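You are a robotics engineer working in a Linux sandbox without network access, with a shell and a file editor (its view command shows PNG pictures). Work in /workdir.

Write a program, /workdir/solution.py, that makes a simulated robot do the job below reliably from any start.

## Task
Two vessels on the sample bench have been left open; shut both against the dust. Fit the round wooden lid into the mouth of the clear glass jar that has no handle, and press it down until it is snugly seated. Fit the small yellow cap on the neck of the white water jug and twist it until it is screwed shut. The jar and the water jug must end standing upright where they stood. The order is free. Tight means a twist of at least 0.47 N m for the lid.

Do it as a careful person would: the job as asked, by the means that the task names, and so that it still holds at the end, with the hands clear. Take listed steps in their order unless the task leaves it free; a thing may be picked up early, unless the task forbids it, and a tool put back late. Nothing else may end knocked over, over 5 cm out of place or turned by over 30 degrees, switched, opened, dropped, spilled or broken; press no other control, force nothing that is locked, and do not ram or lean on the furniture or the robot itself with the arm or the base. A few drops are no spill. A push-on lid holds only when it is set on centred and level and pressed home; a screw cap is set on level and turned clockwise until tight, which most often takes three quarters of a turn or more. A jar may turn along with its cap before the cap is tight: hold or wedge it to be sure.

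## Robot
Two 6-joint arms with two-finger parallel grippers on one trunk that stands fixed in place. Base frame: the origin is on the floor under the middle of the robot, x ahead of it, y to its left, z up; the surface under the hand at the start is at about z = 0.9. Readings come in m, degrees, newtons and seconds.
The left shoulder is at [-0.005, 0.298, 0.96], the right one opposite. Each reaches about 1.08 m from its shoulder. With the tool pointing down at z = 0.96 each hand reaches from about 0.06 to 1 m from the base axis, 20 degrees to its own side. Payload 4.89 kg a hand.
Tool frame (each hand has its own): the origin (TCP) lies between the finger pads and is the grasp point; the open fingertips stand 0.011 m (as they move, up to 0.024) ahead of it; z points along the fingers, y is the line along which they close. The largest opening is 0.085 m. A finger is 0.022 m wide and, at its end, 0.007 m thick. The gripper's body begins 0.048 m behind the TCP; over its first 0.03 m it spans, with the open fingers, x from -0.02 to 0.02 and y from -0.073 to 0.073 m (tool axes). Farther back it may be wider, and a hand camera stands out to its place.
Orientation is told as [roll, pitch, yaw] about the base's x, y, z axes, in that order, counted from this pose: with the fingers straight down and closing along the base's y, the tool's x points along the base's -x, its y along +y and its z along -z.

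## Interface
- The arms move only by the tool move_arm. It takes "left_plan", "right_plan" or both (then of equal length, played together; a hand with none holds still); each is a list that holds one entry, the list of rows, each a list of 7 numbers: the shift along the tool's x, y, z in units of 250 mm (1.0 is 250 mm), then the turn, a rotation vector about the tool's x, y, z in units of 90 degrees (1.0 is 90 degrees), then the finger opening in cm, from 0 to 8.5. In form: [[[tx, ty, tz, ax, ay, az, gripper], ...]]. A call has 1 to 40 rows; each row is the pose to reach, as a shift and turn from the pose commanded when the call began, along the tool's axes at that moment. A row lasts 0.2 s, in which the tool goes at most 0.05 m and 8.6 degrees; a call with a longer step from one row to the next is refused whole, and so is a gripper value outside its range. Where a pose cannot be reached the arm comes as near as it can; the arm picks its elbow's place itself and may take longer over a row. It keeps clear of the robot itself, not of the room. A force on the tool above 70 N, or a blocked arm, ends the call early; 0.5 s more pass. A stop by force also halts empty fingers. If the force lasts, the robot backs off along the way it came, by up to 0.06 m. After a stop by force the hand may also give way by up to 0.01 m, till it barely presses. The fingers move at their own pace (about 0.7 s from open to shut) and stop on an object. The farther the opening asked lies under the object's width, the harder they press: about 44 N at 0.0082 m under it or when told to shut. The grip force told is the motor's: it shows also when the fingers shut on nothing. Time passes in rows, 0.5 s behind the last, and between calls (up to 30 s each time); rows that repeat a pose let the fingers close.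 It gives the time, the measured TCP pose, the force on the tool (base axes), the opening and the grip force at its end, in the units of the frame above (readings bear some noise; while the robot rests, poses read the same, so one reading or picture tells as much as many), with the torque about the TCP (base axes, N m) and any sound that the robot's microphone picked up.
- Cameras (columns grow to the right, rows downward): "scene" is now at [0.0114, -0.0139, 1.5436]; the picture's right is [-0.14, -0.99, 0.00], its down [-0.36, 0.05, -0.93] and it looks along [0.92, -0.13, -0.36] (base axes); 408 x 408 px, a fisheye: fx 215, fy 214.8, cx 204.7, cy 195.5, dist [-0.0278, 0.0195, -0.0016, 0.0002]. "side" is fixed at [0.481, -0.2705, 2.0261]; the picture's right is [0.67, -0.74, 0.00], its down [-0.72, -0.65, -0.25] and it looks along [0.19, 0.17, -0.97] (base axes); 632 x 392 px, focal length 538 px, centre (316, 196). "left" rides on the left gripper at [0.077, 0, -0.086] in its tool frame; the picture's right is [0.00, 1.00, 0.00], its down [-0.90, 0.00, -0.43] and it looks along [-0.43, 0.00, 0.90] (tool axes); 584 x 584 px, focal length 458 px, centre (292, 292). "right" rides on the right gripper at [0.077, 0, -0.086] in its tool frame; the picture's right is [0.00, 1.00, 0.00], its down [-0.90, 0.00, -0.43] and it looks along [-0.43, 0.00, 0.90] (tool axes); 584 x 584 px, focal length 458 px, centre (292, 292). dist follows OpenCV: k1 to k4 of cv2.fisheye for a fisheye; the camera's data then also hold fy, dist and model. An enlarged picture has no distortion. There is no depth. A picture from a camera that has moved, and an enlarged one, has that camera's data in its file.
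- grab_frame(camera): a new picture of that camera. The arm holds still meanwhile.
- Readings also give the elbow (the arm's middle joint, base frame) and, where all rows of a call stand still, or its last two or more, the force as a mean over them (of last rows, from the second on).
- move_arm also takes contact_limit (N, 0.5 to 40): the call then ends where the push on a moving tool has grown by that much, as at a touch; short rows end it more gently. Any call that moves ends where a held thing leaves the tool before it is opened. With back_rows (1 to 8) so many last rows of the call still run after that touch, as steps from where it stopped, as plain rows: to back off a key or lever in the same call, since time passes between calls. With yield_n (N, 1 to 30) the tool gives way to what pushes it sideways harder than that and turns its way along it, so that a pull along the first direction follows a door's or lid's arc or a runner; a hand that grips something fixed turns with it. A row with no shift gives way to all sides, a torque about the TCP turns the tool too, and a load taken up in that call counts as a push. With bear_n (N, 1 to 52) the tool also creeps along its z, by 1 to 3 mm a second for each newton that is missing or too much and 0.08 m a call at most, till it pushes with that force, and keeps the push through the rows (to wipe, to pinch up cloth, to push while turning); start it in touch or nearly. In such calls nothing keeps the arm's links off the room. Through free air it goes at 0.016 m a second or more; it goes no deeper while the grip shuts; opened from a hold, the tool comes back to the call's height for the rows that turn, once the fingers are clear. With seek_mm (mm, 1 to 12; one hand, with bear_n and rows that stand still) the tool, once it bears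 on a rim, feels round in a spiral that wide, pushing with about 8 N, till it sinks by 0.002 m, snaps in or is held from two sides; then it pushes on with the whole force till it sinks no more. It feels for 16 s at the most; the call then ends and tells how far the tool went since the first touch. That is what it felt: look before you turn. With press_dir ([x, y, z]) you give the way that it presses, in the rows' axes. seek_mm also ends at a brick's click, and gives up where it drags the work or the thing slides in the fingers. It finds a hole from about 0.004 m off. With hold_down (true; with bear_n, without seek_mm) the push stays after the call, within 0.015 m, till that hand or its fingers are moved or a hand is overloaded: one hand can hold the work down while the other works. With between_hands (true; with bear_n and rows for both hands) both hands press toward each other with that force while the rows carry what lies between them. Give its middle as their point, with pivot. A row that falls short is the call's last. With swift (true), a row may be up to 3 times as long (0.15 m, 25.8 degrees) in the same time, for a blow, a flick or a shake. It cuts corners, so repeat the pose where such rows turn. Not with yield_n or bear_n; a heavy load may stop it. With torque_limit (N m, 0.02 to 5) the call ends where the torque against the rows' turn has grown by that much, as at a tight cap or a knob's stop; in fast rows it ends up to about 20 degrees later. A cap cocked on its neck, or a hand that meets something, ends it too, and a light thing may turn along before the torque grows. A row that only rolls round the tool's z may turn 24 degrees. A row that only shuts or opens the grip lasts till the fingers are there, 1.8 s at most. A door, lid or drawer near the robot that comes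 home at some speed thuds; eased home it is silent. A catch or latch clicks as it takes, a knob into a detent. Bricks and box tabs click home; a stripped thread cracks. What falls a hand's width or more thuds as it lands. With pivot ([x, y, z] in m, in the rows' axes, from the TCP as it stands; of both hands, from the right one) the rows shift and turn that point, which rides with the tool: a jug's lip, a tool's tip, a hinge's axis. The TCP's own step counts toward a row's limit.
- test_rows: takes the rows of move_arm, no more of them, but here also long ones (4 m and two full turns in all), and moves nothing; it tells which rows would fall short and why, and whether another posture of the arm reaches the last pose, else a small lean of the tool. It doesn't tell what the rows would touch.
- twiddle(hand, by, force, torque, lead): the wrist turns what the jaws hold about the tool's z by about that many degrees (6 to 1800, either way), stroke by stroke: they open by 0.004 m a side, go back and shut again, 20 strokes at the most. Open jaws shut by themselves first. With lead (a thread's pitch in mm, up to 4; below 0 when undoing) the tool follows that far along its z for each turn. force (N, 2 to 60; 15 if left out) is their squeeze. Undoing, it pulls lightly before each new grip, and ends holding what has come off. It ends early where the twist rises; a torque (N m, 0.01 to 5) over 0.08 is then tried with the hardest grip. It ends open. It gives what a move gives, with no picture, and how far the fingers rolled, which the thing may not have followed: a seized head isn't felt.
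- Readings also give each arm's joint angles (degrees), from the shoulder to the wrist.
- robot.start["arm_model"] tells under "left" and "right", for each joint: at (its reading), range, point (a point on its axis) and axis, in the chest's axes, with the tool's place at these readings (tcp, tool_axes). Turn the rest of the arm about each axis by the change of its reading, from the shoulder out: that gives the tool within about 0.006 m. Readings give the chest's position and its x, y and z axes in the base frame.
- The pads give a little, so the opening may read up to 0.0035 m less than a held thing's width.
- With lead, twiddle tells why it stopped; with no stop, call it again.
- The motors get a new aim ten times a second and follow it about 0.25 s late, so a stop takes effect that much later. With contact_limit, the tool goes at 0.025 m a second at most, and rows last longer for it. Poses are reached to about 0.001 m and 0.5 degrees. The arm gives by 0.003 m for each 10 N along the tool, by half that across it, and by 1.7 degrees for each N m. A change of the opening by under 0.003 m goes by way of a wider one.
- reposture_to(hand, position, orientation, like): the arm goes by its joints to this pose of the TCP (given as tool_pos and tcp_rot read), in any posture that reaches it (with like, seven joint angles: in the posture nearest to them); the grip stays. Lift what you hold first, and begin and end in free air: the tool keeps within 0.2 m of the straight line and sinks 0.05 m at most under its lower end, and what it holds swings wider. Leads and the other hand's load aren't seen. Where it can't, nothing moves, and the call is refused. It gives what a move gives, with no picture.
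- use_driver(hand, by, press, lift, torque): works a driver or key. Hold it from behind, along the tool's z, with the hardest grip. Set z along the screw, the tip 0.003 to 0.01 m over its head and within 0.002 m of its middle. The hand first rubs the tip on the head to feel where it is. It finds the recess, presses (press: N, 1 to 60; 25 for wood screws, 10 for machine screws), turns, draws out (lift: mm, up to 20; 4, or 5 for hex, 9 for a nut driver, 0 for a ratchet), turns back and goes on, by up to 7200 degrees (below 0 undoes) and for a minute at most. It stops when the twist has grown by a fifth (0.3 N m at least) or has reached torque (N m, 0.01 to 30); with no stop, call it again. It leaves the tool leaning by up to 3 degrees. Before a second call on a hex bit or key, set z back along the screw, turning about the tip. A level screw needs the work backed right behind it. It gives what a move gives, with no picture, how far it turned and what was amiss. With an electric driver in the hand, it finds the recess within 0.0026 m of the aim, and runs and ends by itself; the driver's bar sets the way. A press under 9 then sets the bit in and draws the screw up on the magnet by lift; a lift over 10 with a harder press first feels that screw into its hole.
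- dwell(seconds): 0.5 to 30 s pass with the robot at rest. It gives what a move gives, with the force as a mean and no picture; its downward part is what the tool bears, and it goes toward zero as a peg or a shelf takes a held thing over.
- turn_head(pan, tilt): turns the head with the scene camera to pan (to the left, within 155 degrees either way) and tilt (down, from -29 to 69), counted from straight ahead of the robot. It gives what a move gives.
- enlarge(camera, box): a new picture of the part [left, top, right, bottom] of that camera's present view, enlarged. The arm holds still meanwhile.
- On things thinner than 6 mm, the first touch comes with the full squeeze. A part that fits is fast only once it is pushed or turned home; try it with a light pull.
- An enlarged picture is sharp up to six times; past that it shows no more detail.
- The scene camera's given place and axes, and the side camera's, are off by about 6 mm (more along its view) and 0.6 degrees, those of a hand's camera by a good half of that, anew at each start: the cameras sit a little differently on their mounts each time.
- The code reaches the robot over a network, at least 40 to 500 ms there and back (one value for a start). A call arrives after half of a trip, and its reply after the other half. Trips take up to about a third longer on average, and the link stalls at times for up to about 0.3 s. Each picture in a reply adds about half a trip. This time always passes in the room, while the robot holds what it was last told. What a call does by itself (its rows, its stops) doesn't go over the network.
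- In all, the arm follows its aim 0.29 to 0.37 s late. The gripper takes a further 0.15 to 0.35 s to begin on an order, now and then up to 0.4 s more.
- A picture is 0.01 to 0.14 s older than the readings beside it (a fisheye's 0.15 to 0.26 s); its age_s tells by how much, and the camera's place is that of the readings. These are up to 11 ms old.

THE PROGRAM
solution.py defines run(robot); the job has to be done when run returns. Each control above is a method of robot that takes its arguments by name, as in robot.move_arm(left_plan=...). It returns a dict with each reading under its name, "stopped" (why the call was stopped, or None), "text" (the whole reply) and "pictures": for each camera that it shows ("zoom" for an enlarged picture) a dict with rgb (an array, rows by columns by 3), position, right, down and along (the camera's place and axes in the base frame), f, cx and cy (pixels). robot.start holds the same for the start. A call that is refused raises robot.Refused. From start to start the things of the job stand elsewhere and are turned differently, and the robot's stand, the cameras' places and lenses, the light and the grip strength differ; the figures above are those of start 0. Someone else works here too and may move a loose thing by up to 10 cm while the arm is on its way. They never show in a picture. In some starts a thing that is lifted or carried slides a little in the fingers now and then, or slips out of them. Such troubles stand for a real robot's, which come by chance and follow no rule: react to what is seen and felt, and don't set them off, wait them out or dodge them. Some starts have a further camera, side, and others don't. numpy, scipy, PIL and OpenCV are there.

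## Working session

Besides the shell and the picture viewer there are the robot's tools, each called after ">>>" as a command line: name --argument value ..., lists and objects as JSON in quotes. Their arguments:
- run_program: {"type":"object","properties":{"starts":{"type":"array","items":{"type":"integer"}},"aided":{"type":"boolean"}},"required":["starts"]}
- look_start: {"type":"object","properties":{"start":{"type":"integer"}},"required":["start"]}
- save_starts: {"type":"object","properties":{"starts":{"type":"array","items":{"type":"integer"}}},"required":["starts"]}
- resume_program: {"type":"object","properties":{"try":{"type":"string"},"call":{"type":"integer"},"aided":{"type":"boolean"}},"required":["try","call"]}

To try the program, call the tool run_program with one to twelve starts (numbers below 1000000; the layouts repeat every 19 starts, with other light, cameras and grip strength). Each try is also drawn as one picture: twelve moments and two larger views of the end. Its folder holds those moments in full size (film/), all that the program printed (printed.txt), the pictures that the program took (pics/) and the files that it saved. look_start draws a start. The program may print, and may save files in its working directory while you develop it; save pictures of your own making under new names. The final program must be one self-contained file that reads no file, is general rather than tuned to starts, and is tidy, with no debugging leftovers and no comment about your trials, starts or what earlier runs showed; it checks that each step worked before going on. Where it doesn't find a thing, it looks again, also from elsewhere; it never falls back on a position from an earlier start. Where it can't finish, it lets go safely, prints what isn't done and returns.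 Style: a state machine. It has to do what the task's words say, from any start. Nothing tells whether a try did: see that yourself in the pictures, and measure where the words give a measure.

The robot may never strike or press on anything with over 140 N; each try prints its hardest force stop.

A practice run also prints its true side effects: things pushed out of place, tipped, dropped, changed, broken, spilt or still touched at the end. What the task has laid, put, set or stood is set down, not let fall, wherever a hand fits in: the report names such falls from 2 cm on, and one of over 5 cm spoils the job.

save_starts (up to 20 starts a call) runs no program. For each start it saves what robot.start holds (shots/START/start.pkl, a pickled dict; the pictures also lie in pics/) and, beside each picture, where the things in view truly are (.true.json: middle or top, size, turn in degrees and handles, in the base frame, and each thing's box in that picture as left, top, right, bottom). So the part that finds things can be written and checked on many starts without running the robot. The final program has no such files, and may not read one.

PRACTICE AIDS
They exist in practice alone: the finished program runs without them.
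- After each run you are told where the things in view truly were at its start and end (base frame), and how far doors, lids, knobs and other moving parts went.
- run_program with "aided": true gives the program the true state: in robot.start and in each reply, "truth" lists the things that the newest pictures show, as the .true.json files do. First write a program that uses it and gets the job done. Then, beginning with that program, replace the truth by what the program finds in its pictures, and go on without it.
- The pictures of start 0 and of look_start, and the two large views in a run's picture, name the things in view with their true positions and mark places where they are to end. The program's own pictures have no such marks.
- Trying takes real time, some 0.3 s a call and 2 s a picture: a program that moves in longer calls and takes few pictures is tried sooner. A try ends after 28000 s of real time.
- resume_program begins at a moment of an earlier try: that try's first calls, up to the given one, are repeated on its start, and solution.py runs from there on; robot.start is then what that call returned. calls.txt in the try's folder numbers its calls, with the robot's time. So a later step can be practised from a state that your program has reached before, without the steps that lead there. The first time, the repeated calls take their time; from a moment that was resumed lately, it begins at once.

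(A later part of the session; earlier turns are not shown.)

View /workdir/v/a.png

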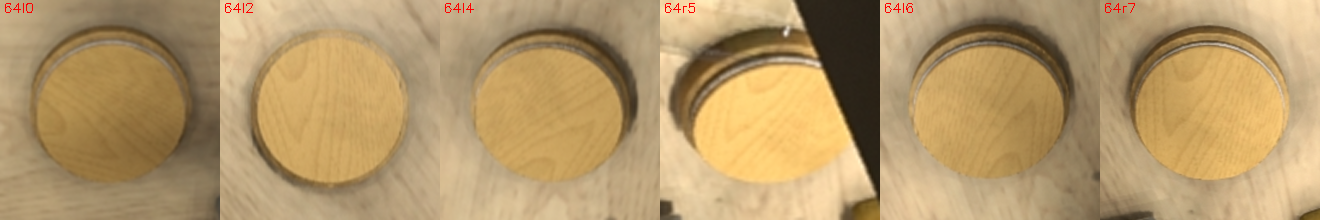

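```bash
cd /workdir; wc -l src/*.py; cat build.sh; cat src/p0.py
```

```text
  163 src/p0.py
  161 src/p1.py
  236 src/p2.py
  142 src/p3.py
  640 src/p4.py
 1342 total
#!/bin/bash
cd /workdir; cat src/p[0-9].py > solution.py; [ "$1" = final ] || cat dev/hook.py >> solution.py; python3 -m py_compile solution.py
"""Shuts the glass jar with its wooden lid, and the water jug with its screw cap.

The lid is wider than a gripper opens, so both hands carry it between their fingertips. The cap is run down in
the right hand's grip and then tightened with the fingertips pressed on its top, which also pins the jug.
Lengths are in metres, angles in degrees and forces in newtons, in the base frame unless said otherwise.
"""
import itertools

import cv2
import numpy as np
from scipy import ndimage
from scipy.optimize import least_squares
from scipy.spatial.transform import Rotation

HANDS = ("left", "right")
SIDE = {"left": 1, "right": -1}
UP = np.array([0.0, 0.0, 1.0])
OPEN, SHUT = 0.085, 0.0
FINGER_HALF_WIDTH = 0.011

BENCH = 0.9
TRAVEL_HEIGHT = BENCH + 0.27
JAR_RADIUS, JAR_TOP = 0.05, BENCH + 0.164
LID_RADIUS, LID_HEIGHT, PLUG_HEIGHT = 0.05, 0.025, 0.0085
MOUTH_RADIUS, MOUTH_TOP, NECK_TOP = 0.021, BENCH + 0.186, BENCH + 0.198
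CAP_RADIUS, CAP_HEIGHT = 0.024, 0.022
LID_SEAT = JAR_TOP - PLUG_HEIGHT
CAP_SEAT = BENCH + 0.181


class Trouble(Exception):
    """A step did not work out."""


# ---------------------------------------------------------------- geometry

def heading(angle):
    return np.array([np.cos(np.radians(angle)), np.sin(np.radians(angle)), 0.0])


def at(place, z):
    return np.array([place[0], place[1], z])


def apart(a, b):
    """The level distance between two places."""
    return np.hypot(a[0] - b[0], a[1] - b[1])


def box(xs, ys, zs):
    return np.array(list(itertools.product(xs, ys, zs)), float)


def circle(count):
    """Level directions, evenly spread."""
    return np.array([heading(angle) for angle in np.linspace(0, 360, count, endpoint=False)])


def drum(place, radius, foot, top):
    """Points round the foot and the top of an upright cylinder."""
    return np.vstack([at(place, z) + radius * circle(60) for z in (foot, top)])


def fingertip(opening):
    """How far the fingertips stand ahead of the TCP."""
    return np.sqrt(0.05715**2 - (opening / 2 - 0.005) ** 2) - 0.0321


class Pose:
    """A hand's place, its roll, pitch and yaw, and its opening."""

    def __init__(self, place, angles, opening):
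        self.place, self.angles, self.opening = np.array(place, float), np.array(angles, float), opening
        self.axes = Rotation.from_euler("xyz", self.angles, degrees=True).as_matrix() * [-1, 1, -1]

    @staticmethod
    def putting(local, point, yaw, lean, opening):
        """The pose that puts a point of the tool on a point of the room; the fingers lean towards the yaw."""
        turned = Pose(point, (0, -lean, yaw), opening)
        return turned.shifted(-turned.axes @ local)

    def point(self, local):
        return self.place + np.asarray(local) @ self.axes.T

    def local(self, point):
        return (point - self.place) @ self.axes

    def shifted(self, shift):
        return Pose(self.place + shift, self.angles, self.opening)

    def raised(self, z):
        return self.shifted(max(z - self.place[2], 0) * UP)

    def opened(self, opening):
        return Pose(self.place, self.angles, opening)

    def turned(self, pivot, turn):
        """Turned by roll, pitch and yaw about a point of the tool."""
        turned = Pose(self.place, self.angles + turn, self.opening)
        return turned.shifted(self.point(pivot) - turned.point(pivot))

    def towards(self, other, share):
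        return Pose(self.place + share * (other.place - self.place),
                    self.angles + share * (other.angles - self.angles), other.opening)


class Arm:
    """An arm's joints for a pose of its hand: whether it reaches, and the room that it takes up."""

    UPPER, FORE, LONGEST = 0.425, 0.392, 0.808

    def __init__(self, hand, pose):
        self.pose = pose
        wrist = pose.point((0, 0, -0.242))
        offset = wrist - self.shoulder(hand)
        swing = self.bearing(hand, wrist) + SIDE[hand] * np.degrees(np.arcsin(min(0.134 / np.hypot(*offset[:2]), 1)))
        ahead, across = heading(swing), heading(swing + 90)
        back = np.cross(across, pose.axes[:, 2])
        knuckle = wrist + 0.1 * back / np.linalg.norm(back)
        end = knuckle + SIDE[hand] * 0.127 * across
        out, up = (end - self.shoulder(hand)) @ ahead, end[2] - self.shoulder(hand)[2]
        length = np.hypot(out, up)
        bend = np.arccos(np.clip((self.UPPER**2 + length**2 - self.FORE**2) / (2 * self.UPPER * length), -1, 1))
        rise = np.arctan2(up, out) + bend
        elbow = self.shoulder(hand) + self.UPPER * (np.cos(rise) * ahead + np.sin(rise) * UP)
        self.links = (elbow, end, knuckle, wrist, pose.point((0, 0, -0.11)))
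        self.reaches = length < self.LONGEST and out > 0.15 and abs(pose.angles[2] - swing) < 172.5

    @staticmethod
    def shoulder(hand):
        return np.array([0.06, 0.42 * SIDE[hand], 0.96])

    @staticmethod
    def bearing(hand, place):
        """The heading from the shoulder to a place."""
        offset = place[:2] - Arm.shoulder(hand)[:2]
        return np.degrees(np.arctan2(offset[1], offset[0]))

    def hand_points(self):
        """Points on the surface of the fingers, the gripper and its camera."""
        tip, half = fingertip(self.pose.opening), self.pose.opening / 2
        levels = ((tip, 0.011, half + 0.008), (tip - 0.012, 0.011, half + 0.01), (tip - 0.025, 0.014, half + 0.018),
                  (tip - 0.04, 0.018, half + 0.03), (-0.048, 0.02, max(half + 0.031, 0.06)), (-0.075, 0.02, 0.068))
        points = [box((-x, x), np.linspace(-y, y, 7), (z,)) for z, x, y in levels]
        points.append(box((-0.055, -0.03, 0.03, 0.055, 0.075, 0.097), (-0.022, 0, 0.022), (-0.078, -0.112)))
        return self.pose.point(np.vstack(points))

    def spheres(self):
        """Centres and radii of spheres that stand for the hand and the forearm."""
        links = np.vstack([np.linspace(a, b, 6) for a, b in zip(self.links, self.links[1:])])
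        points = self.hand_points()
        return np.vstack([points, links]), np.append(np.zeros(len(points)), np.full(len(links), 0.042))


def gap_between(poses):
    """The least distance between the two arms."""
    (a, a_radii), (b, b_radii) = (Arm(hand, poses[hand]).spheres() for hand in HANDS)
    return (np.linalg.norm(a[:, None] - b, axis=2) - a_radii[:, None] - b_radii).min()


def within_reach(poses):
    return all(Arm(hand, pose).reaches for hand, pose in poses.items())
```

```bash
cd /workdir; cat src/p1.py src/p2.py
```

```text
# ---------------------------------------------------------------- pictures

class Camera:
    """A hand's camera: its lens, and its place and axes in the tool's frame."""

    def __init__(self, picture, pose):
        self.place = (picture["position"] - pose.place) @ pose.axes
        self.axes = Rotation.from_matrix([picture[k] for k in ("right", "down", "along")]).as_matrix() @ pose.axes
        self.focal = picture["f"]
        self.middle = np.array([picture["cx"], picture["cy"]]) - 0.5
        self.error = np.zeros(6)

    def mount(self):
        """Place and axes, put right by the mount's error (a shift and a turn in the camera's axes)."""
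        return self.place + self.error[:3] @ self.axes, Rotation.from_rotvec(self.error[3:]).as_matrix() @ self.axes


class View:
    """A hand camera's picture, as colours relative to the bench's wood."""

    def __init__(self, camera, pose, rgb):
        self.camera, self.pose = camera, pose
        self.plain = cv2.GaussianBlur(rgb.astype(np.float32), (0, 0), 0.8)
        log = np.log(self.plain + 6)
        self.light = log.mean(axis=2)
        self.warm = log[..., 0] - log[..., 2]
        self.red = log[..., 0] - log[..., 1]
        self.open = np.ones(self.light.shape, np.float32)
        self.hide_fingers()
        woody = (self.warm > 0.18) & (self.warm < 0.62) & (self.light > 4.2) & (self.open > 0)
        for channel in (self.light, self.warm, self.red):
            channel -= np.median(channel[woody]) if woody.any() else 0.0

    @property
    def place(self):
        return self.pose.point(self.camera.mount()[0])

    @property
    def axes(self):
        return self.camera.mount()[1] @ self.pose.axes.T

    def project(self, points):
        seen = (points - self.place) @ self.axes.T
        return seen[..., :2] / np.maximum(seen[..., 2:], 1e-3) * self.camera.focal + self.camera.middle

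    def on_bench(self, pixels):
        """Where the pixels' rays meet the bench."""
        rays = np.column_stack([(pixels - self.camera.middle) / self.camera.focal, np.ones(len(pixels))]) @ self.axes
        return self.place + rays * (BENCH - self.place[2]) / np.minimum(rays[:, 2:], -1e-3)

    def hide(self, points):
        """Leaves out the part of the picture that a body with these corners covers."""
        hull = cv2.convexHull(np.clip(self.project(points), -1e4, 1e4).astype(np.int32))
        cv2.fillConvexPoly(self.open, hull, 0)
        cv2.polylines(self.open, [hull], True, 0, 14)

    def hide_fingers(self):
        tip, half = fingertip(self.pose.opening), self.pose.opening / 2
        parts = [box((-0.02, 0.02), (-0.04, 0.04), (-0.06, -0.048))]
        for side in (-1, 1):
            parts.append(box((-0.011, 0.011), (side * half, side * (half + 0.008)), (tip - 0.04, tip)))
            parts.append(np.vstack([box((-0.015, 0.015), (side * half, side * (half + 0.012)), (tip - 0.025,)),
                                    box((-0.02, 0.02), (side * half, side * (half + 0.022)), (tip - 0.046,)),
                                    box((-0.02, 0.02), (side * 0.005, side * 0.07), (-0.07,))]))
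        for corners in parts:
            self.hide(self.pose.point(corners))

    def shade(self):
        """Rises where a thing's glass lies over the bench."""
        return -self.light

    def lid_colour(self):
        return np.clip(self.warm / 0.3, 0, 1) * (self.warm < 0.75) * (abs(self.red - 0.2 * self.warm) < 0.07)

    def yellow(self):
        beyond_wood = self.warm - self.red - np.minimum(2 * self.red, 0.28) - 0.11
        return np.clip(beyond_wood / 0.28, 0, 1) * (abs(self.red - 0.05) < 0.3) * (self.light > -2)

    def white(self):
        return np.clip(-self.warm / 0.2, 0, 1) * (self.warm > -0.55) * (self.red > -0.25) * (self.light > -1.3)

    def hollow(self):
        """Rises inside the jug's mouth, which is grey like its plastic, but darker."""
        return np.clip(-self.warm / 0.25, 0, 1) * (self.warm > -0.62) * (self.light > -1.6) * (0.6 - self.light)

    def wood(self):
        """1 where the bare bench shows, also through glass."""
        warm, red = (cv2.GaussianBlur(c, (0, 0), 1.5) for c in (self.warm, self.red))
        mask = (warm > -0.15) & (warm < 0.17) & (abs(red - 0.3 * warm) < 0.05) & (self.light > -1.1)
        mask = cv2.morphologyEx(mask.astype(np.uint8), cv2.MORPH_OPEN, np.ones((5, 5), np.uint8))
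        return mask * self.open


def sample(image, pixels):
    """The image's values at the pixels, 0 outside of it."""
    flat = np.clip(pixels, -1e4, 1e4).astype(np.float32).reshape(-1, 2)
    rows = np.resize(flat, (len(flat) // 1024 + 1, 1024, 2))
    return cv2.remap(image, rows, None, cv2.INTER_LINEAR).ravel()[:len(flat)].reshape(pixels.shape[:-1])


def bench_grid(step):
    """Points on the bench within the arms' reach."""
    xs, ys = np.meshgrid(np.arange(0.26, 1.06, step), np.arange(-0.66, 0.6, step), indexing="ij")
    return np.dstack([xs, ys, np.full(xs.shape, BENCH)])


def grain_matches(views):
    """Pixels of two views that show the same speck of the bench's grain."""
    step, half, slack = 0.001, 14, 14
    grid = bench_grid(step)
    maps = []
    for view in views:
        pixels = view.project(grid)
        light = sample(view.light, pixels)
        usable = (sample(view.wood(), pixels) > 0.5) & (np.linalg.norm(grid - view.place, axis=2) < 0.68)
        usable = cv2.blur(usable.astype(np.float32), (2 * half + 9,) * 2) > 0.97
        usable[:half + slack], usable[-half - slack:] = False, False
        usable[:, :half + slack], usable[:, -half - slack:] = False, False
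        maps.append((cv2.GaussianBlur(light, (0, 0), 1.0) - cv2.GaussianBlur(light, (0, 0), 5.0), usable))
    matches = []
    for i, j in itertools.combinations(range(len(views)), 2):
        (first, usable_first), (second, usable_second) = maps[i], maps[j]
        specks = cv2.goodFeaturesToTrack(first, 70, 0.01, 18, mask=np.uint8(usable_first & usable_second), blockSize=9)
        found = []
        for col, row in () if specks is None else specks[:, 0].astype(int):
            patch = first[row - half:row + half + 1, col - half:col + half + 1]
            wide = half + slack
            likeness = cv2.matchTemplate(second[row - wide:row + wide + 1, col - wide:col + wide + 1],
                                         patch, cv2.TM_CCOEFF_NORMED)
            r, c = np.unravel_index(likeness.argmax(), likeness.shape)
            if likeness[r, c] > 0.7 and 0 < min(r, c) and max(r, c) < 2 * slack:
                shift = [r + vertex(*likeness[r - 1:r + 2, c]) - slack, c + vertex(*likeness[r, c - 1:c + 2]) - slack, 0]
                found.append((grid[row, col], grid[row, col] + step * np.array(shift)))
        if found:
            found = np.array(found)
            matches.append((views[i], views[i].project(found[:, 0]), views[j], views[j].project(found[:, 1])))
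    return matches


def vertex(before, peak, after):
    """The offset of a sampled peak from its middle sample."""
    return 0.5 * (before - after) / np.minimum(before - 2 * peak + after, -1e-9)


def calibrate(cameras, views):
    """Finds each camera's mounting error, such that all views agree on the bench's grain."""
    matches = grain_matches(views)
    spread = np.array([0.003] * 3 + [0.006] * 3)

    def misfit(scaled):
        for camera, error in zip(cameras, scaled.reshape(-1, 6)):
            camera.error = error * spread
        gaps = [(a.on_bench(in_a) - b.on_bench(in_b))[:, :2].ravel() for a, in_a, b, in_b in matches]
        return np.concatenate([gap / 0.001 for gap in gaps] + [scaled])

    scaled = np.zeros(6 * len(cameras))
    for loss in ("soft_l1", "cauchy"):
        scaled = least_squares(misfit, scaled, loss=loss).x
    misfit(scaled)


# ---------------------------------------------------------------- finding things

class Round:
    """An upright round thing: its radius at the foot and at the top, and the colour that sets it off."""

    def __init__(self, radii, heights, colour, contrast):
        self.radii, self.heights, self.colour, self.contrast = radii, heights, colour, contrast

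    def outline(self, view, places, count):
        """Points of the silhouette at each place, the level directions out of it, and which of them count."""
        (r0, r1), (z0, z1) = self.radii, self.heights
        towards = view.place[:2] - places
        facing = np.arctan2(towards[:, 1], towards[:, 0])[:, None]
        widened = r0 + (r1 - r0) * (view.place[2] - z0) / (z1 - z0)
        grazing = np.arccos(np.minimum(widened / (np.linalg.norm(towards, axis=1) + 1e-9), 1))[:, None]
        around = np.linspace(-np.pi, np.pi, count, endpoint=False)[None]
        rises = np.linspace(0.05, 0.95, int(count * (z1 - z0) / (2 * np.pi * r1)))[None]
        ones = np.ones_like(grazing)
        angle = facing + np.hstack([around * ones, grazing + 0 * rises, -grazing + 0 * rises])
        rise = np.hstack([abs(around) >= grazing, rises * ones, rises * ones])
        counts = np.hstack([around * ones < 9, (grazing > 0.3) & (rises > 0), (grazing > 0.3) & (rises > 0)])
        outward = np.dstack([np.cos(angle), np.sin(angle), 0 * angle])
        points = outward * (r0 + (r1 - r0) * rise)[..., None]
        points[..., :2] += places[:, None]
        points[..., 2] = z0 + (z1 - z0) * rise
        return points, outward, counts

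    def evidence(self, views, places, margin):
        """For each place, how plainly the views show this thing's silhouette there (1 at best)."""
        total, weight = np.zeros(len(places)), np.zeros(len(places))
        for view in views:
            points, outward, counts = self.outline(view, places, 24)
            colour = cv2.GaussianBlur(self.colour(view).astype(np.float32), (0, 0), 1.2)
            inner, outer = view.project(points - margin * outward), view.project(points + margin * outward)
            counts = counts & (sample(view.open, inner) * sample(view.open, outer) > 0.9)
            step = np.clip((sample(colour, inner) - sample(colour, outer)) / self.contrast, -1, 1)
            total += (step * counts).mean(axis=1)
            weight += counts.mean(axis=1)
        return total / np.maximum(weight + 0.1 * len(views), 0.8)

    def peaks(self, views, margin, near=None, reach=0.0):
        """The likeliest places, best first, on the whole bench or within reach of near."""
        grid = bench_grid(1.25 * min(margin, 0.008))[..., :2]
        inside = np.linalg.norm(grid - near[:2], axis=2) <= reach if near is not None else np.ones(grid.shape[:2], bool)
        evidence = np.full(inside.shape, -1.0)
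        evidence[inside] = self.evidence(views, grid[inside], margin)
        tops = inside & (evidence == ndimage.maximum_filter(evidence, 5))
        return grid[tops][np.argsort(-evidence[tops])[:12]]

    def search(self, views, near=None, reach=0.0):
        """The likeliest place and its evidence."""
        places = self.peaks(views, 0.004 if near is None else 0.0024, near, reach)
        around = box(range(-3, 4), range(-3, 4), (0,))[:, :2]
        for step, margin in ((0.002, 0.002), (0.0007, 0.0015)):
            trials = places[:, None] + step * around
            evidence = self.evidence(views, trials.reshape(-1, 2), margin).reshape(len(places), -1)
            places = trials[np.arange(len(places)), evidence.argmax(axis=1)]
        return places[evidence.max(axis=1).argmax()], evidence.max()

    def refine(self, views, place):
        """The place at which the silhouette lies best on the edges in the views."""
        place = np.array(place[:2], float)
        colours = [self.colour(view).astype(np.float32) for view in views]
        for span in (0.004, 0.0025):
            offsets = np.linspace(-span, span, 21)
            rows, shifts = [], []
            for view, colour in zip(views, colours):
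                points, outward, counts = (a[0] for a in self.outline(view, place[None], 120))
                pixels = view.project(points[:, None] + offsets[:, None] * outward[:, None])
                fall = -np.gradient(ndimage.uniform_filter1d(sample(colour, pixels), 3, axis=0), axis=1)
                peak = fall[:, 1:-1].argmax(axis=1) + 1
                index = np.arange(len(peak))
                before, most, after = (fall[index, peak + k] for k in (-1, 0, 1))
                good = (counts & (sample(view.open, pixels).min(axis=1) > 0.9) & (most >= np.maximum(before, after))
                        & (most > 0.05 * self.contrast))
                shifts.append((offsets[peak] + vertex(before, most, after) * span / 10)[good])
                rows.append(np.column_stack([outward[:, :2], np.ones(len(peak))])[good])
            rows, shifts = np.vstack(rows), np.concatenate(shifts)
            fit = least_squares(lambda p: np.append(rows @ p - shifts * 1000, p * [0.3, 0.3, 1]), np.zeros(3),
                                loss="cauchy", f_scale=0.6)
            place += fit.x[:2] / 1000
        return place


class Mouth(Round):
    """The water jug's open mouth: a level ring on top of white plastic."""

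    def outline(self, view, places, count):
        outward = circle(count) * np.ones((len(places), 1, 1))
        points = outward * self.radii[1] + np.column_stack([places, np.full(len(places), self.heights[1])])[:, None]
        return points, outward, np.ones(points.shape[:2], bool)

    def evidence(self, views, places, margin):
        plastic, weight = np.zeros(len(places)), np.full(len(places), 1e-6)
        for view in views:
            rim, outward, _ = self.outline(view, places, 8)
            pixels = view.project(np.hstack([rim - 0.025 * UP, rim - 0.004 * outward]))
            plastic += sample(view.white() * view.open, pixels).sum(axis=1)
            weight += sample(view.open, pixels).sum(axis=1)
        return super().evidence(views, places, margin) * np.minimum(1.2 * plastic / weight, 1) ** 2


def lid_at(foot):
    return Round((LID_RADIUS,) * 2, (foot + PLUG_HEIGHT, foot + LID_HEIGHT), View.lid_colour, 0.6)


def cap_at(foot):
    return Round((CAP_RADIUS - 0.001,) * 2, (foot, foot + CAP_HEIGHT - 0.001), View.yellow, 0.6)


def upside_down(view, cap):
    """Whether the cap on the bench shows its hollow: a dark ring within a bright rim."""
    rings = at(cap, BENCH + CAP_HEIGHT) + np.arange(0.015, 0.0236, 0.0005)[:, None, None] * circle(36)
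    brightness = np.median(sample(np.log(view.plain[..., 0] + 6), view.project(rings)), axis=1)
    return brightness[-6:].max() - brightness[:-5].min() > 0.15


JAR = Round((JAR_RADIUS - 0.001,) * 2, (BENCH, JAR_TOP), View.shade, 0.08)
MEASURING_JUG = Round((0.0505, 0.0585), (BENCH, BENCH + 0.144), View.shade, 0.08)
JUG = Round((0.055, 0.04), (BENCH + 0.02, BENCH + 0.16), View.white, 0.6)
MOUTH = Mouth((MOUTH_RADIUS,) * 2, (MOUTH_TOP,) * 2, View.hollow, 0.15)


class Grip:
    """How the cap sits in the fingers: its foot in the tool's frame, and the hand's lean at which it is level."""

    BODY = drum((0, 0), CAP_RADIUS - 0.001, 0, CAP_HEIGHT)

    def __init__(self, view, foot):
        """Starts from a view of the gripped cap while its foot still stands at a known point of the bench."""
        self.foot, self.lean = view.pose.local(foot) * [1, 0, 1], -view.pose.angles[1]
        self.seen = self.fit(view, self.fit(view, np.append(self.foot * 1000, self.lean)))
        view.camera.place[1] -= self.seen[1] / 1000
        self.seen[1] = 0

    def pixels(self, view, state):
        """Where the cap shows, for a state of its foot (in mm) and the lean."""
        holding = Pose.putting(state[:3] / 1000, np.zeros(3), 0, state[3], SHUT)
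        return view.project(view.pose.point(holding.local(self.BODY)))

    def fit(self, view, guess):
        """The state at which the cap's silhouette lies best on the edge of the yellow."""
        ways, outline = circle(72)[:, :2], self.pixels(view, guess)
        middle = outline.mean(axis=0)
        radii = ((outline - middle) @ ways.T).max(axis=0)[:, None] + np.arange(-30, 30)
        rays = middle + radii[..., None] * ways[:, None]

        def slope(image, blur):
            return ndimage.gaussian_filter1d(sample(image, rays), blur, axis=1, order=1)

        roughly = slope(np.clip(view.warm - view.red, 0, 1), 1.5).argmin(axis=1)[:, None]
        sharpness = np.hypot(slope(view.plain[..., 1], 1), 2.7 * slope(view.plain[..., 2], 1))
        edge = rays[np.arange(len(rays)), (sharpness * (abs(np.arange(60) - roughly) <= 5)).argmax(axis=1)]

        def misfit(state):
            outside = edge @ ways.T - (self.pixels(view, state) @ ways.T).max(axis=0)
            return np.append(outside.max(axis=1), (state - guess) / (3, 3, 3, 5))

        return least_squares(misfit, guess, loss="cauchy", f_scale=1.5).x

    def follow(self, view):
        """Takes in how far the cap has slid, and leaves the cap out of the view."""
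        slid = (self.fit(view, self.fit(view, self.seen)) - self.seen) * [1, 0, 1, 1]
        if (abs(slid) > (2, 2, 2, 4)).any():
            self.seen, self.foot, self.lean = self.seen + slid, self.foot + slid[:3] / 1000, self.lean + slid[3]
        view.hide(view.pose.point(self.holding((0, 0), 0, 0).local(drum((0, 0), CAP_RADIUS, 0, CAP_HEIGHT))))

    def holding(self, place, foot, yaw):
        """The pose that holds the cap level, with its foot at this place and height."""
        return Pose.putting(self.foot, at(place, foot), yaw, self.lean, SHUT)


class Room:
    """Where the things of the job stand, and how near a hand would come to them and to the other clutter."""

    STEP = 0.008
    BULK = {"jar": ((0.051, LID_SEAT + LID_HEIGHT),), "measuring jug": ((0.066, BENCH + 0.145),),
            "jug": ((0.058, BENCH + 0.17), (0.026, CAP_SEAT + CAP_HEIGHT)),
            "lid": ((LID_RADIUS, BENCH + LID_HEIGHT),), "cap": ((CAP_RADIUS, BENCH + CAP_HEIGHT),)}

    def __init__(self, views, places):
        """Clutter may stand wherever no view sees the bare bench past it."""
        self.places = places
        grid = bench_grid(self.STEP)
        self.origin = grid[0, 0] + self.STEP / 2 * UP
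        cells = grid[:, :, None] + np.arange(self.STEP / 2, 0.3, self.STEP)[:, None] * UP
        bare, seen = np.zeros(cells.shape[:3]), np.zeros(cells.shape[:3])
        for view in views:
            pixels = view.project(cells)
            bare += sample(cv2.morphologyEx(view.wood(), cv2.MORPH_CLOSE, np.ones((9, 9))), pixels)
            seen += sample(view.open, pixels)
        plain = ndimage.binary_opening(bare[..., 0] > np.maximum(0.75 * seen[..., 0], 0.5), np.ones((5, 5)))
        labels = ndimage.label(plain)[0]
        largest = labels == np.bincount(labels[plain], minlength=1).argmax()
        bench = cv2.fillConvexPoly(np.zeros(plain.shape, np.uint8), cv2.convexHull(np.argwhere(largest)[:, ::-1]), 1)
        self.to_edge = ndimage.distance_transform_edt(np.pad(bench, 1))[1:-1, 1:-1] * self.STEP
        cluttered = self.to_edge > 2.5 * self.STEP
        for name, place in places.items():
            cluttered &= np.linalg.norm(grid[..., :2] - place, axis=2) > self.BULK[name][0][0] + 0.012
        filled = np.cumprod(bare < 0.15 * seen + 0.4, axis=2) * cluttered[..., None] > 0
        self.to_any = (ndimage.distance_transform_edt(~filled) - 0.5) * self.STEP
        filled[..., int(0.1 / self.STEP):] = False
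        self.to_low = (ndimage.distance_transform_edt(~filled) - 0.5) * self.STEP

    def look_up(self, field, points):
        return ndimage.map_coordinates(field, ((points - self.origin) / self.STEP).T[:field.ndim], order=1, mode="nearest")

    def inland(self, place):
        """How far a place lies from the bench's edge."""
        return self.look_up(self.to_edge, at(place, BENCH)[None])[0]

    def clearance(self, points, radii=0.0, but=()):
        """The distance to what surely stands there, and to what may: tall clutter, and the measuring jug's handle."""
        def to_cylinder(place, radius, top):
            out, above = np.linalg.norm(points[:, :2] - place, axis=1) - radius, points[:, 2] - top
            return np.where(np.maximum(out, above) > 0, np.hypot(np.maximum(out, 0), np.maximum(above, 0)),
                            np.maximum(out, above))

        sure, maybe = [self.look_up(self.to_low, points)], [self.look_up(self.to_any, points)]
        for name, place in self.places.items():
            if name not in but:
                sure += [to_cylinder(place, *size) for size in self.BULK[name]]
        if "measuring jug" in self.places:
            maybe.append(to_cylinder(self.places["measuring jug"], 0.105, BENCH + 0.13))
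        return (np.array(sure) - radii).min(), (np.array(maybe) - radii).min()

    def ease(self, poses, but=()):
        """How freely the hands fit at these poses: below 0 they do not, and at 1 they have ample room."""
        if not within_reach(poses):
            return -1.0
        sure, maybe = np.min([self.clearance(*Arm(hand, pose).spheres(), but) for hand, pose in poses.items()], axis=0)
        if len(poses) == 2:
            sure = min(sure, gap_between(poses))
        return min(sure - 0.004, 0.02) / 0.02 * (0.85 + 0.15 * np.clip(maybe / 0.02, -1, 1))
```

```bash
cd /workdir; cat src/p3.py
```

```text
# ---------------------------------------------------------------- moving

REST = {hand: Pose((0.36, 0.36 * SIDE[hand], BENCH + 0.34), (0, 0, 0), OPEN) for hand in HANDS}


class Arms:
    """Moves the hands through poses in the base frame, and takes their pictures."""

    GIVE = np.array([0.0003, 0.0003, 0.0005])
    ROWS_A_CALL = 24

    def __init__(self, robot):
        self.robot, self.readings = robot, robot.start
        self.aim = {hand: self.pose(hand).opened(OPEN) for hand in HANDS}
        self.cameras = {hand: Camera(robot.start["pictures"][hand], self.pose(hand)) for hand in HANDS}

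    def pose(self, hand):
        roll, pitch, yaw = self.readings[hand + "_tcp_rot"]
        middle = -25 * SIDE[hand]
        angles = (roll, pitch, (yaw - middle + 180) % 360 - 180 + middle)
        return Pose(self.readings[hand + "_tool_pos"], angles, self.readings[hand + "_width"])

    def force(self, hand):
        return np.array(self.readings[hand + "_contact_force"])

    def torque(self, hand, pivot):
        """The torque on the hand about a point of the tool."""
        return self.readings[hand + "_ft_torque"] - np.cross(self.pose(hand).axes @ pivot, self.force(hand))

    def look(self, hand, reply=None):
        reply = reply or self.robot.grab_frame(camera=hand)
        view = View(self.cameras[hand], self.pose(hand), reply["pictures"][hand]["rgb"])
        other = HANDS[hand == "left"]
        points = Arm(other, self.pose(other)).hand_points()
        if ((points - view.place) @ view.axes[2]).min() > 0.02:
            view.hide(points)
        return view

    def move(self, *stations, step=0.04, turn=7.0, rest=0, **options):
        """Goes straight from station to station (each a pose by hand); tells whether the way was cut short."""
        rows, last = [], {hand: self.aim[hand] for hand in stations[0]}
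        for station in stations:
            count = int(np.ceil(max(max(np.linalg.norm(pose.place - last[hand].place) / step,
                                        abs(pose.angles - last[hand].angles).sum() / turn, 1)
                                    for hand, pose in station.items())))
            rows += [{hand: last[hand].towards(pose, k / count) for hand, pose in station.items()}
                     for k in range(1, count + 1)]
            last = station
        calls = [rows[k:k + self.ROWS_A_CALL] for k in range(0, len(rows), self.ROWS_A_CALL)]
        calls[-1] += [last] * rest
        for call in calls:
            plans = {hand + "_plan": [[self.row(self.aim[hand], row[hand]) for row in call]] for hand in last}
            self.readings = self.robot.move_arm(**plans, **options)
            self.aim.update(call[-1])
            if self.readings["stopped"] or not all(self.arrived(hand) for hand in last):
                for hand in last:
                    self.aim[hand] = self.pose(hand).shifted(-self.force(hand) * self.GIVE).opened(call[-1][hand].opening)
                return True
        for hand in last:
            if np.linalg.norm(self.force(hand)) < 2:
                self.aim[hand] = self.pose(hand).towards(self.aim[hand], 0.5)
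        return False

    @staticmethod
    def row(start, pose):
        turn = Rotation.from_matrix(start.axes.T @ pose.axes).as_rotvec(degrees=True)
        return [float(value) for value in (*start.local(pose.place) / 0.25, *turn / 90, pose.opening * 100)]

    def arrived(self, hand):
        pose, aim, load = self.pose(hand), self.aim[hand], np.linalg.norm(self.force(hand))
        return (np.linalg.norm(pose.place - aim.place) < 0.008 + 0.001 * load
                and abs(pose.angles - aim.angles).max() < 2.5 + 0.2 * load)

    def go(self, *stations, **options):
        if self.move(*stations, **options):
            raise Trouble("a hand was stopped on its way")

    def touch(self, station, limit=3.0):
        """Feels its way to the station; tells whether it met something."""
        return self.move(station, step=0.0015, contact_limit=limit)

    def rise(self, hands, z=TRAVEL_HEIGHT):
        """Straight up, or as near to that as the arm reaches; a stop for a thing left behind is passed over."""
        for _ in range(3):
            station = {hand: self.aim[hand].raised(z) for hand in hands if self.aim[hand].place[2] < z - 0.005}
            for hand in station:
                for _ in range(15):
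                    if not Arm(hand, station[hand]).reaches:
                        station[hand] = station[hand].shifted(-0.01 * heading(Arm.bearing(hand, station[hand].place)))
            if not station or not self.move(station, step=0.03):
                return
        raise Trouble("a hand could not be raised")

    def way_to(self, station):
        """The first of some ways to a station that is in reach and keeps the arms apart, if there is one."""
        start = {hand: self.aim[hand] for hand in station}
        turned = {hand: Pose(start[hand].place, pose.angles, pose.opening) for hand, pose in station.items()}
        shifted = {hand: Pose(pose.place, start[hand].angles, pose.opening) for hand, pose in station.items()}
        drawn_in = {hand: Pose((0.42, 0.24 * SIDE[hand], TRAVEL_HEIGHT + 0.04), pose.angles, pose.opening)
                    for hand, pose in shifted.items()}
        spun = {hand: Pose(drawn_in[hand].place, pose.angles, pose.opening) for hand, pose in station.items()}
        for way in ([station], [turned, station], [shifted, station], [drawn_in, spun, station]):
            passed = [{hand: a[hand].towards(b[hand], share) for hand in station}
                      for a, b in zip([start] + way, way) for share in np.linspace(0.1, 1, 10)]
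            if all(within_reach(poses) and gap_between({**self.aim, **poses}) > 0.015 for poses in passed):
                return way
        return None

    def travel(self, station):
        """Goes to a station over the things on the bench; where both hands cannot go at once, they take turns."""
        self.rise(station)
        way = self.way_to(station)
        if way or len(station) == 1:
            self.go(*way or [station])
        else:
            for hand, poses in (("right", REST), ("left", station), ("right", station)):
                self.travel({hand: poses[hand]})

    def adjust(self, hand, pivot, shift, turn=(0, 0, 0), rate=5.0, rest=3):
        """A small shift and a small turn about a point of the tool."""
        pose = self.aim[hand].turned(pivot, turn).shifted(np.clip(shift, -0.012, 0.012))
        return self.move({hand: pose}, step=0.004, turn=rate, rest=rest)

    def bear(self, hand, pivot, force, turn=0.0):
        """Works towards a plumb push of this force, while turning clockwise about a point of the tool."""
        return self.adjust(hand, pivot, (self.force(hand) - force * UP) * self.GIVE, (0, 0, -turn))

    def unload(self, hand):
        for _ in range(6):
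            if self.force(hand)[2] > 4:
                self.bear(hand, np.zeros(3), max(self.force(hand)[2] - 20, 0))

    def feel_in(self, hand):
        """Lets the robot feel round a rim, bearing straight down, till what the hand holds sinks over it."""
        aim = self.aim[hand]
        self.readings = self.robot.move_arm(**{hand + "_plan": [[self.row(aim, aim)] * 3]}, bear_n=8, seek_mm=7,
                                            press_dir=[float(value) for value in -UP @ aim.axes])
        self.aim[hand] = self.pose(hand).opened(aim.opening)

    def set_opening(self, hands, opening):
        self.move({hand: self.aim[hand].opened(opening) for hand in hands}, rest=3)
```

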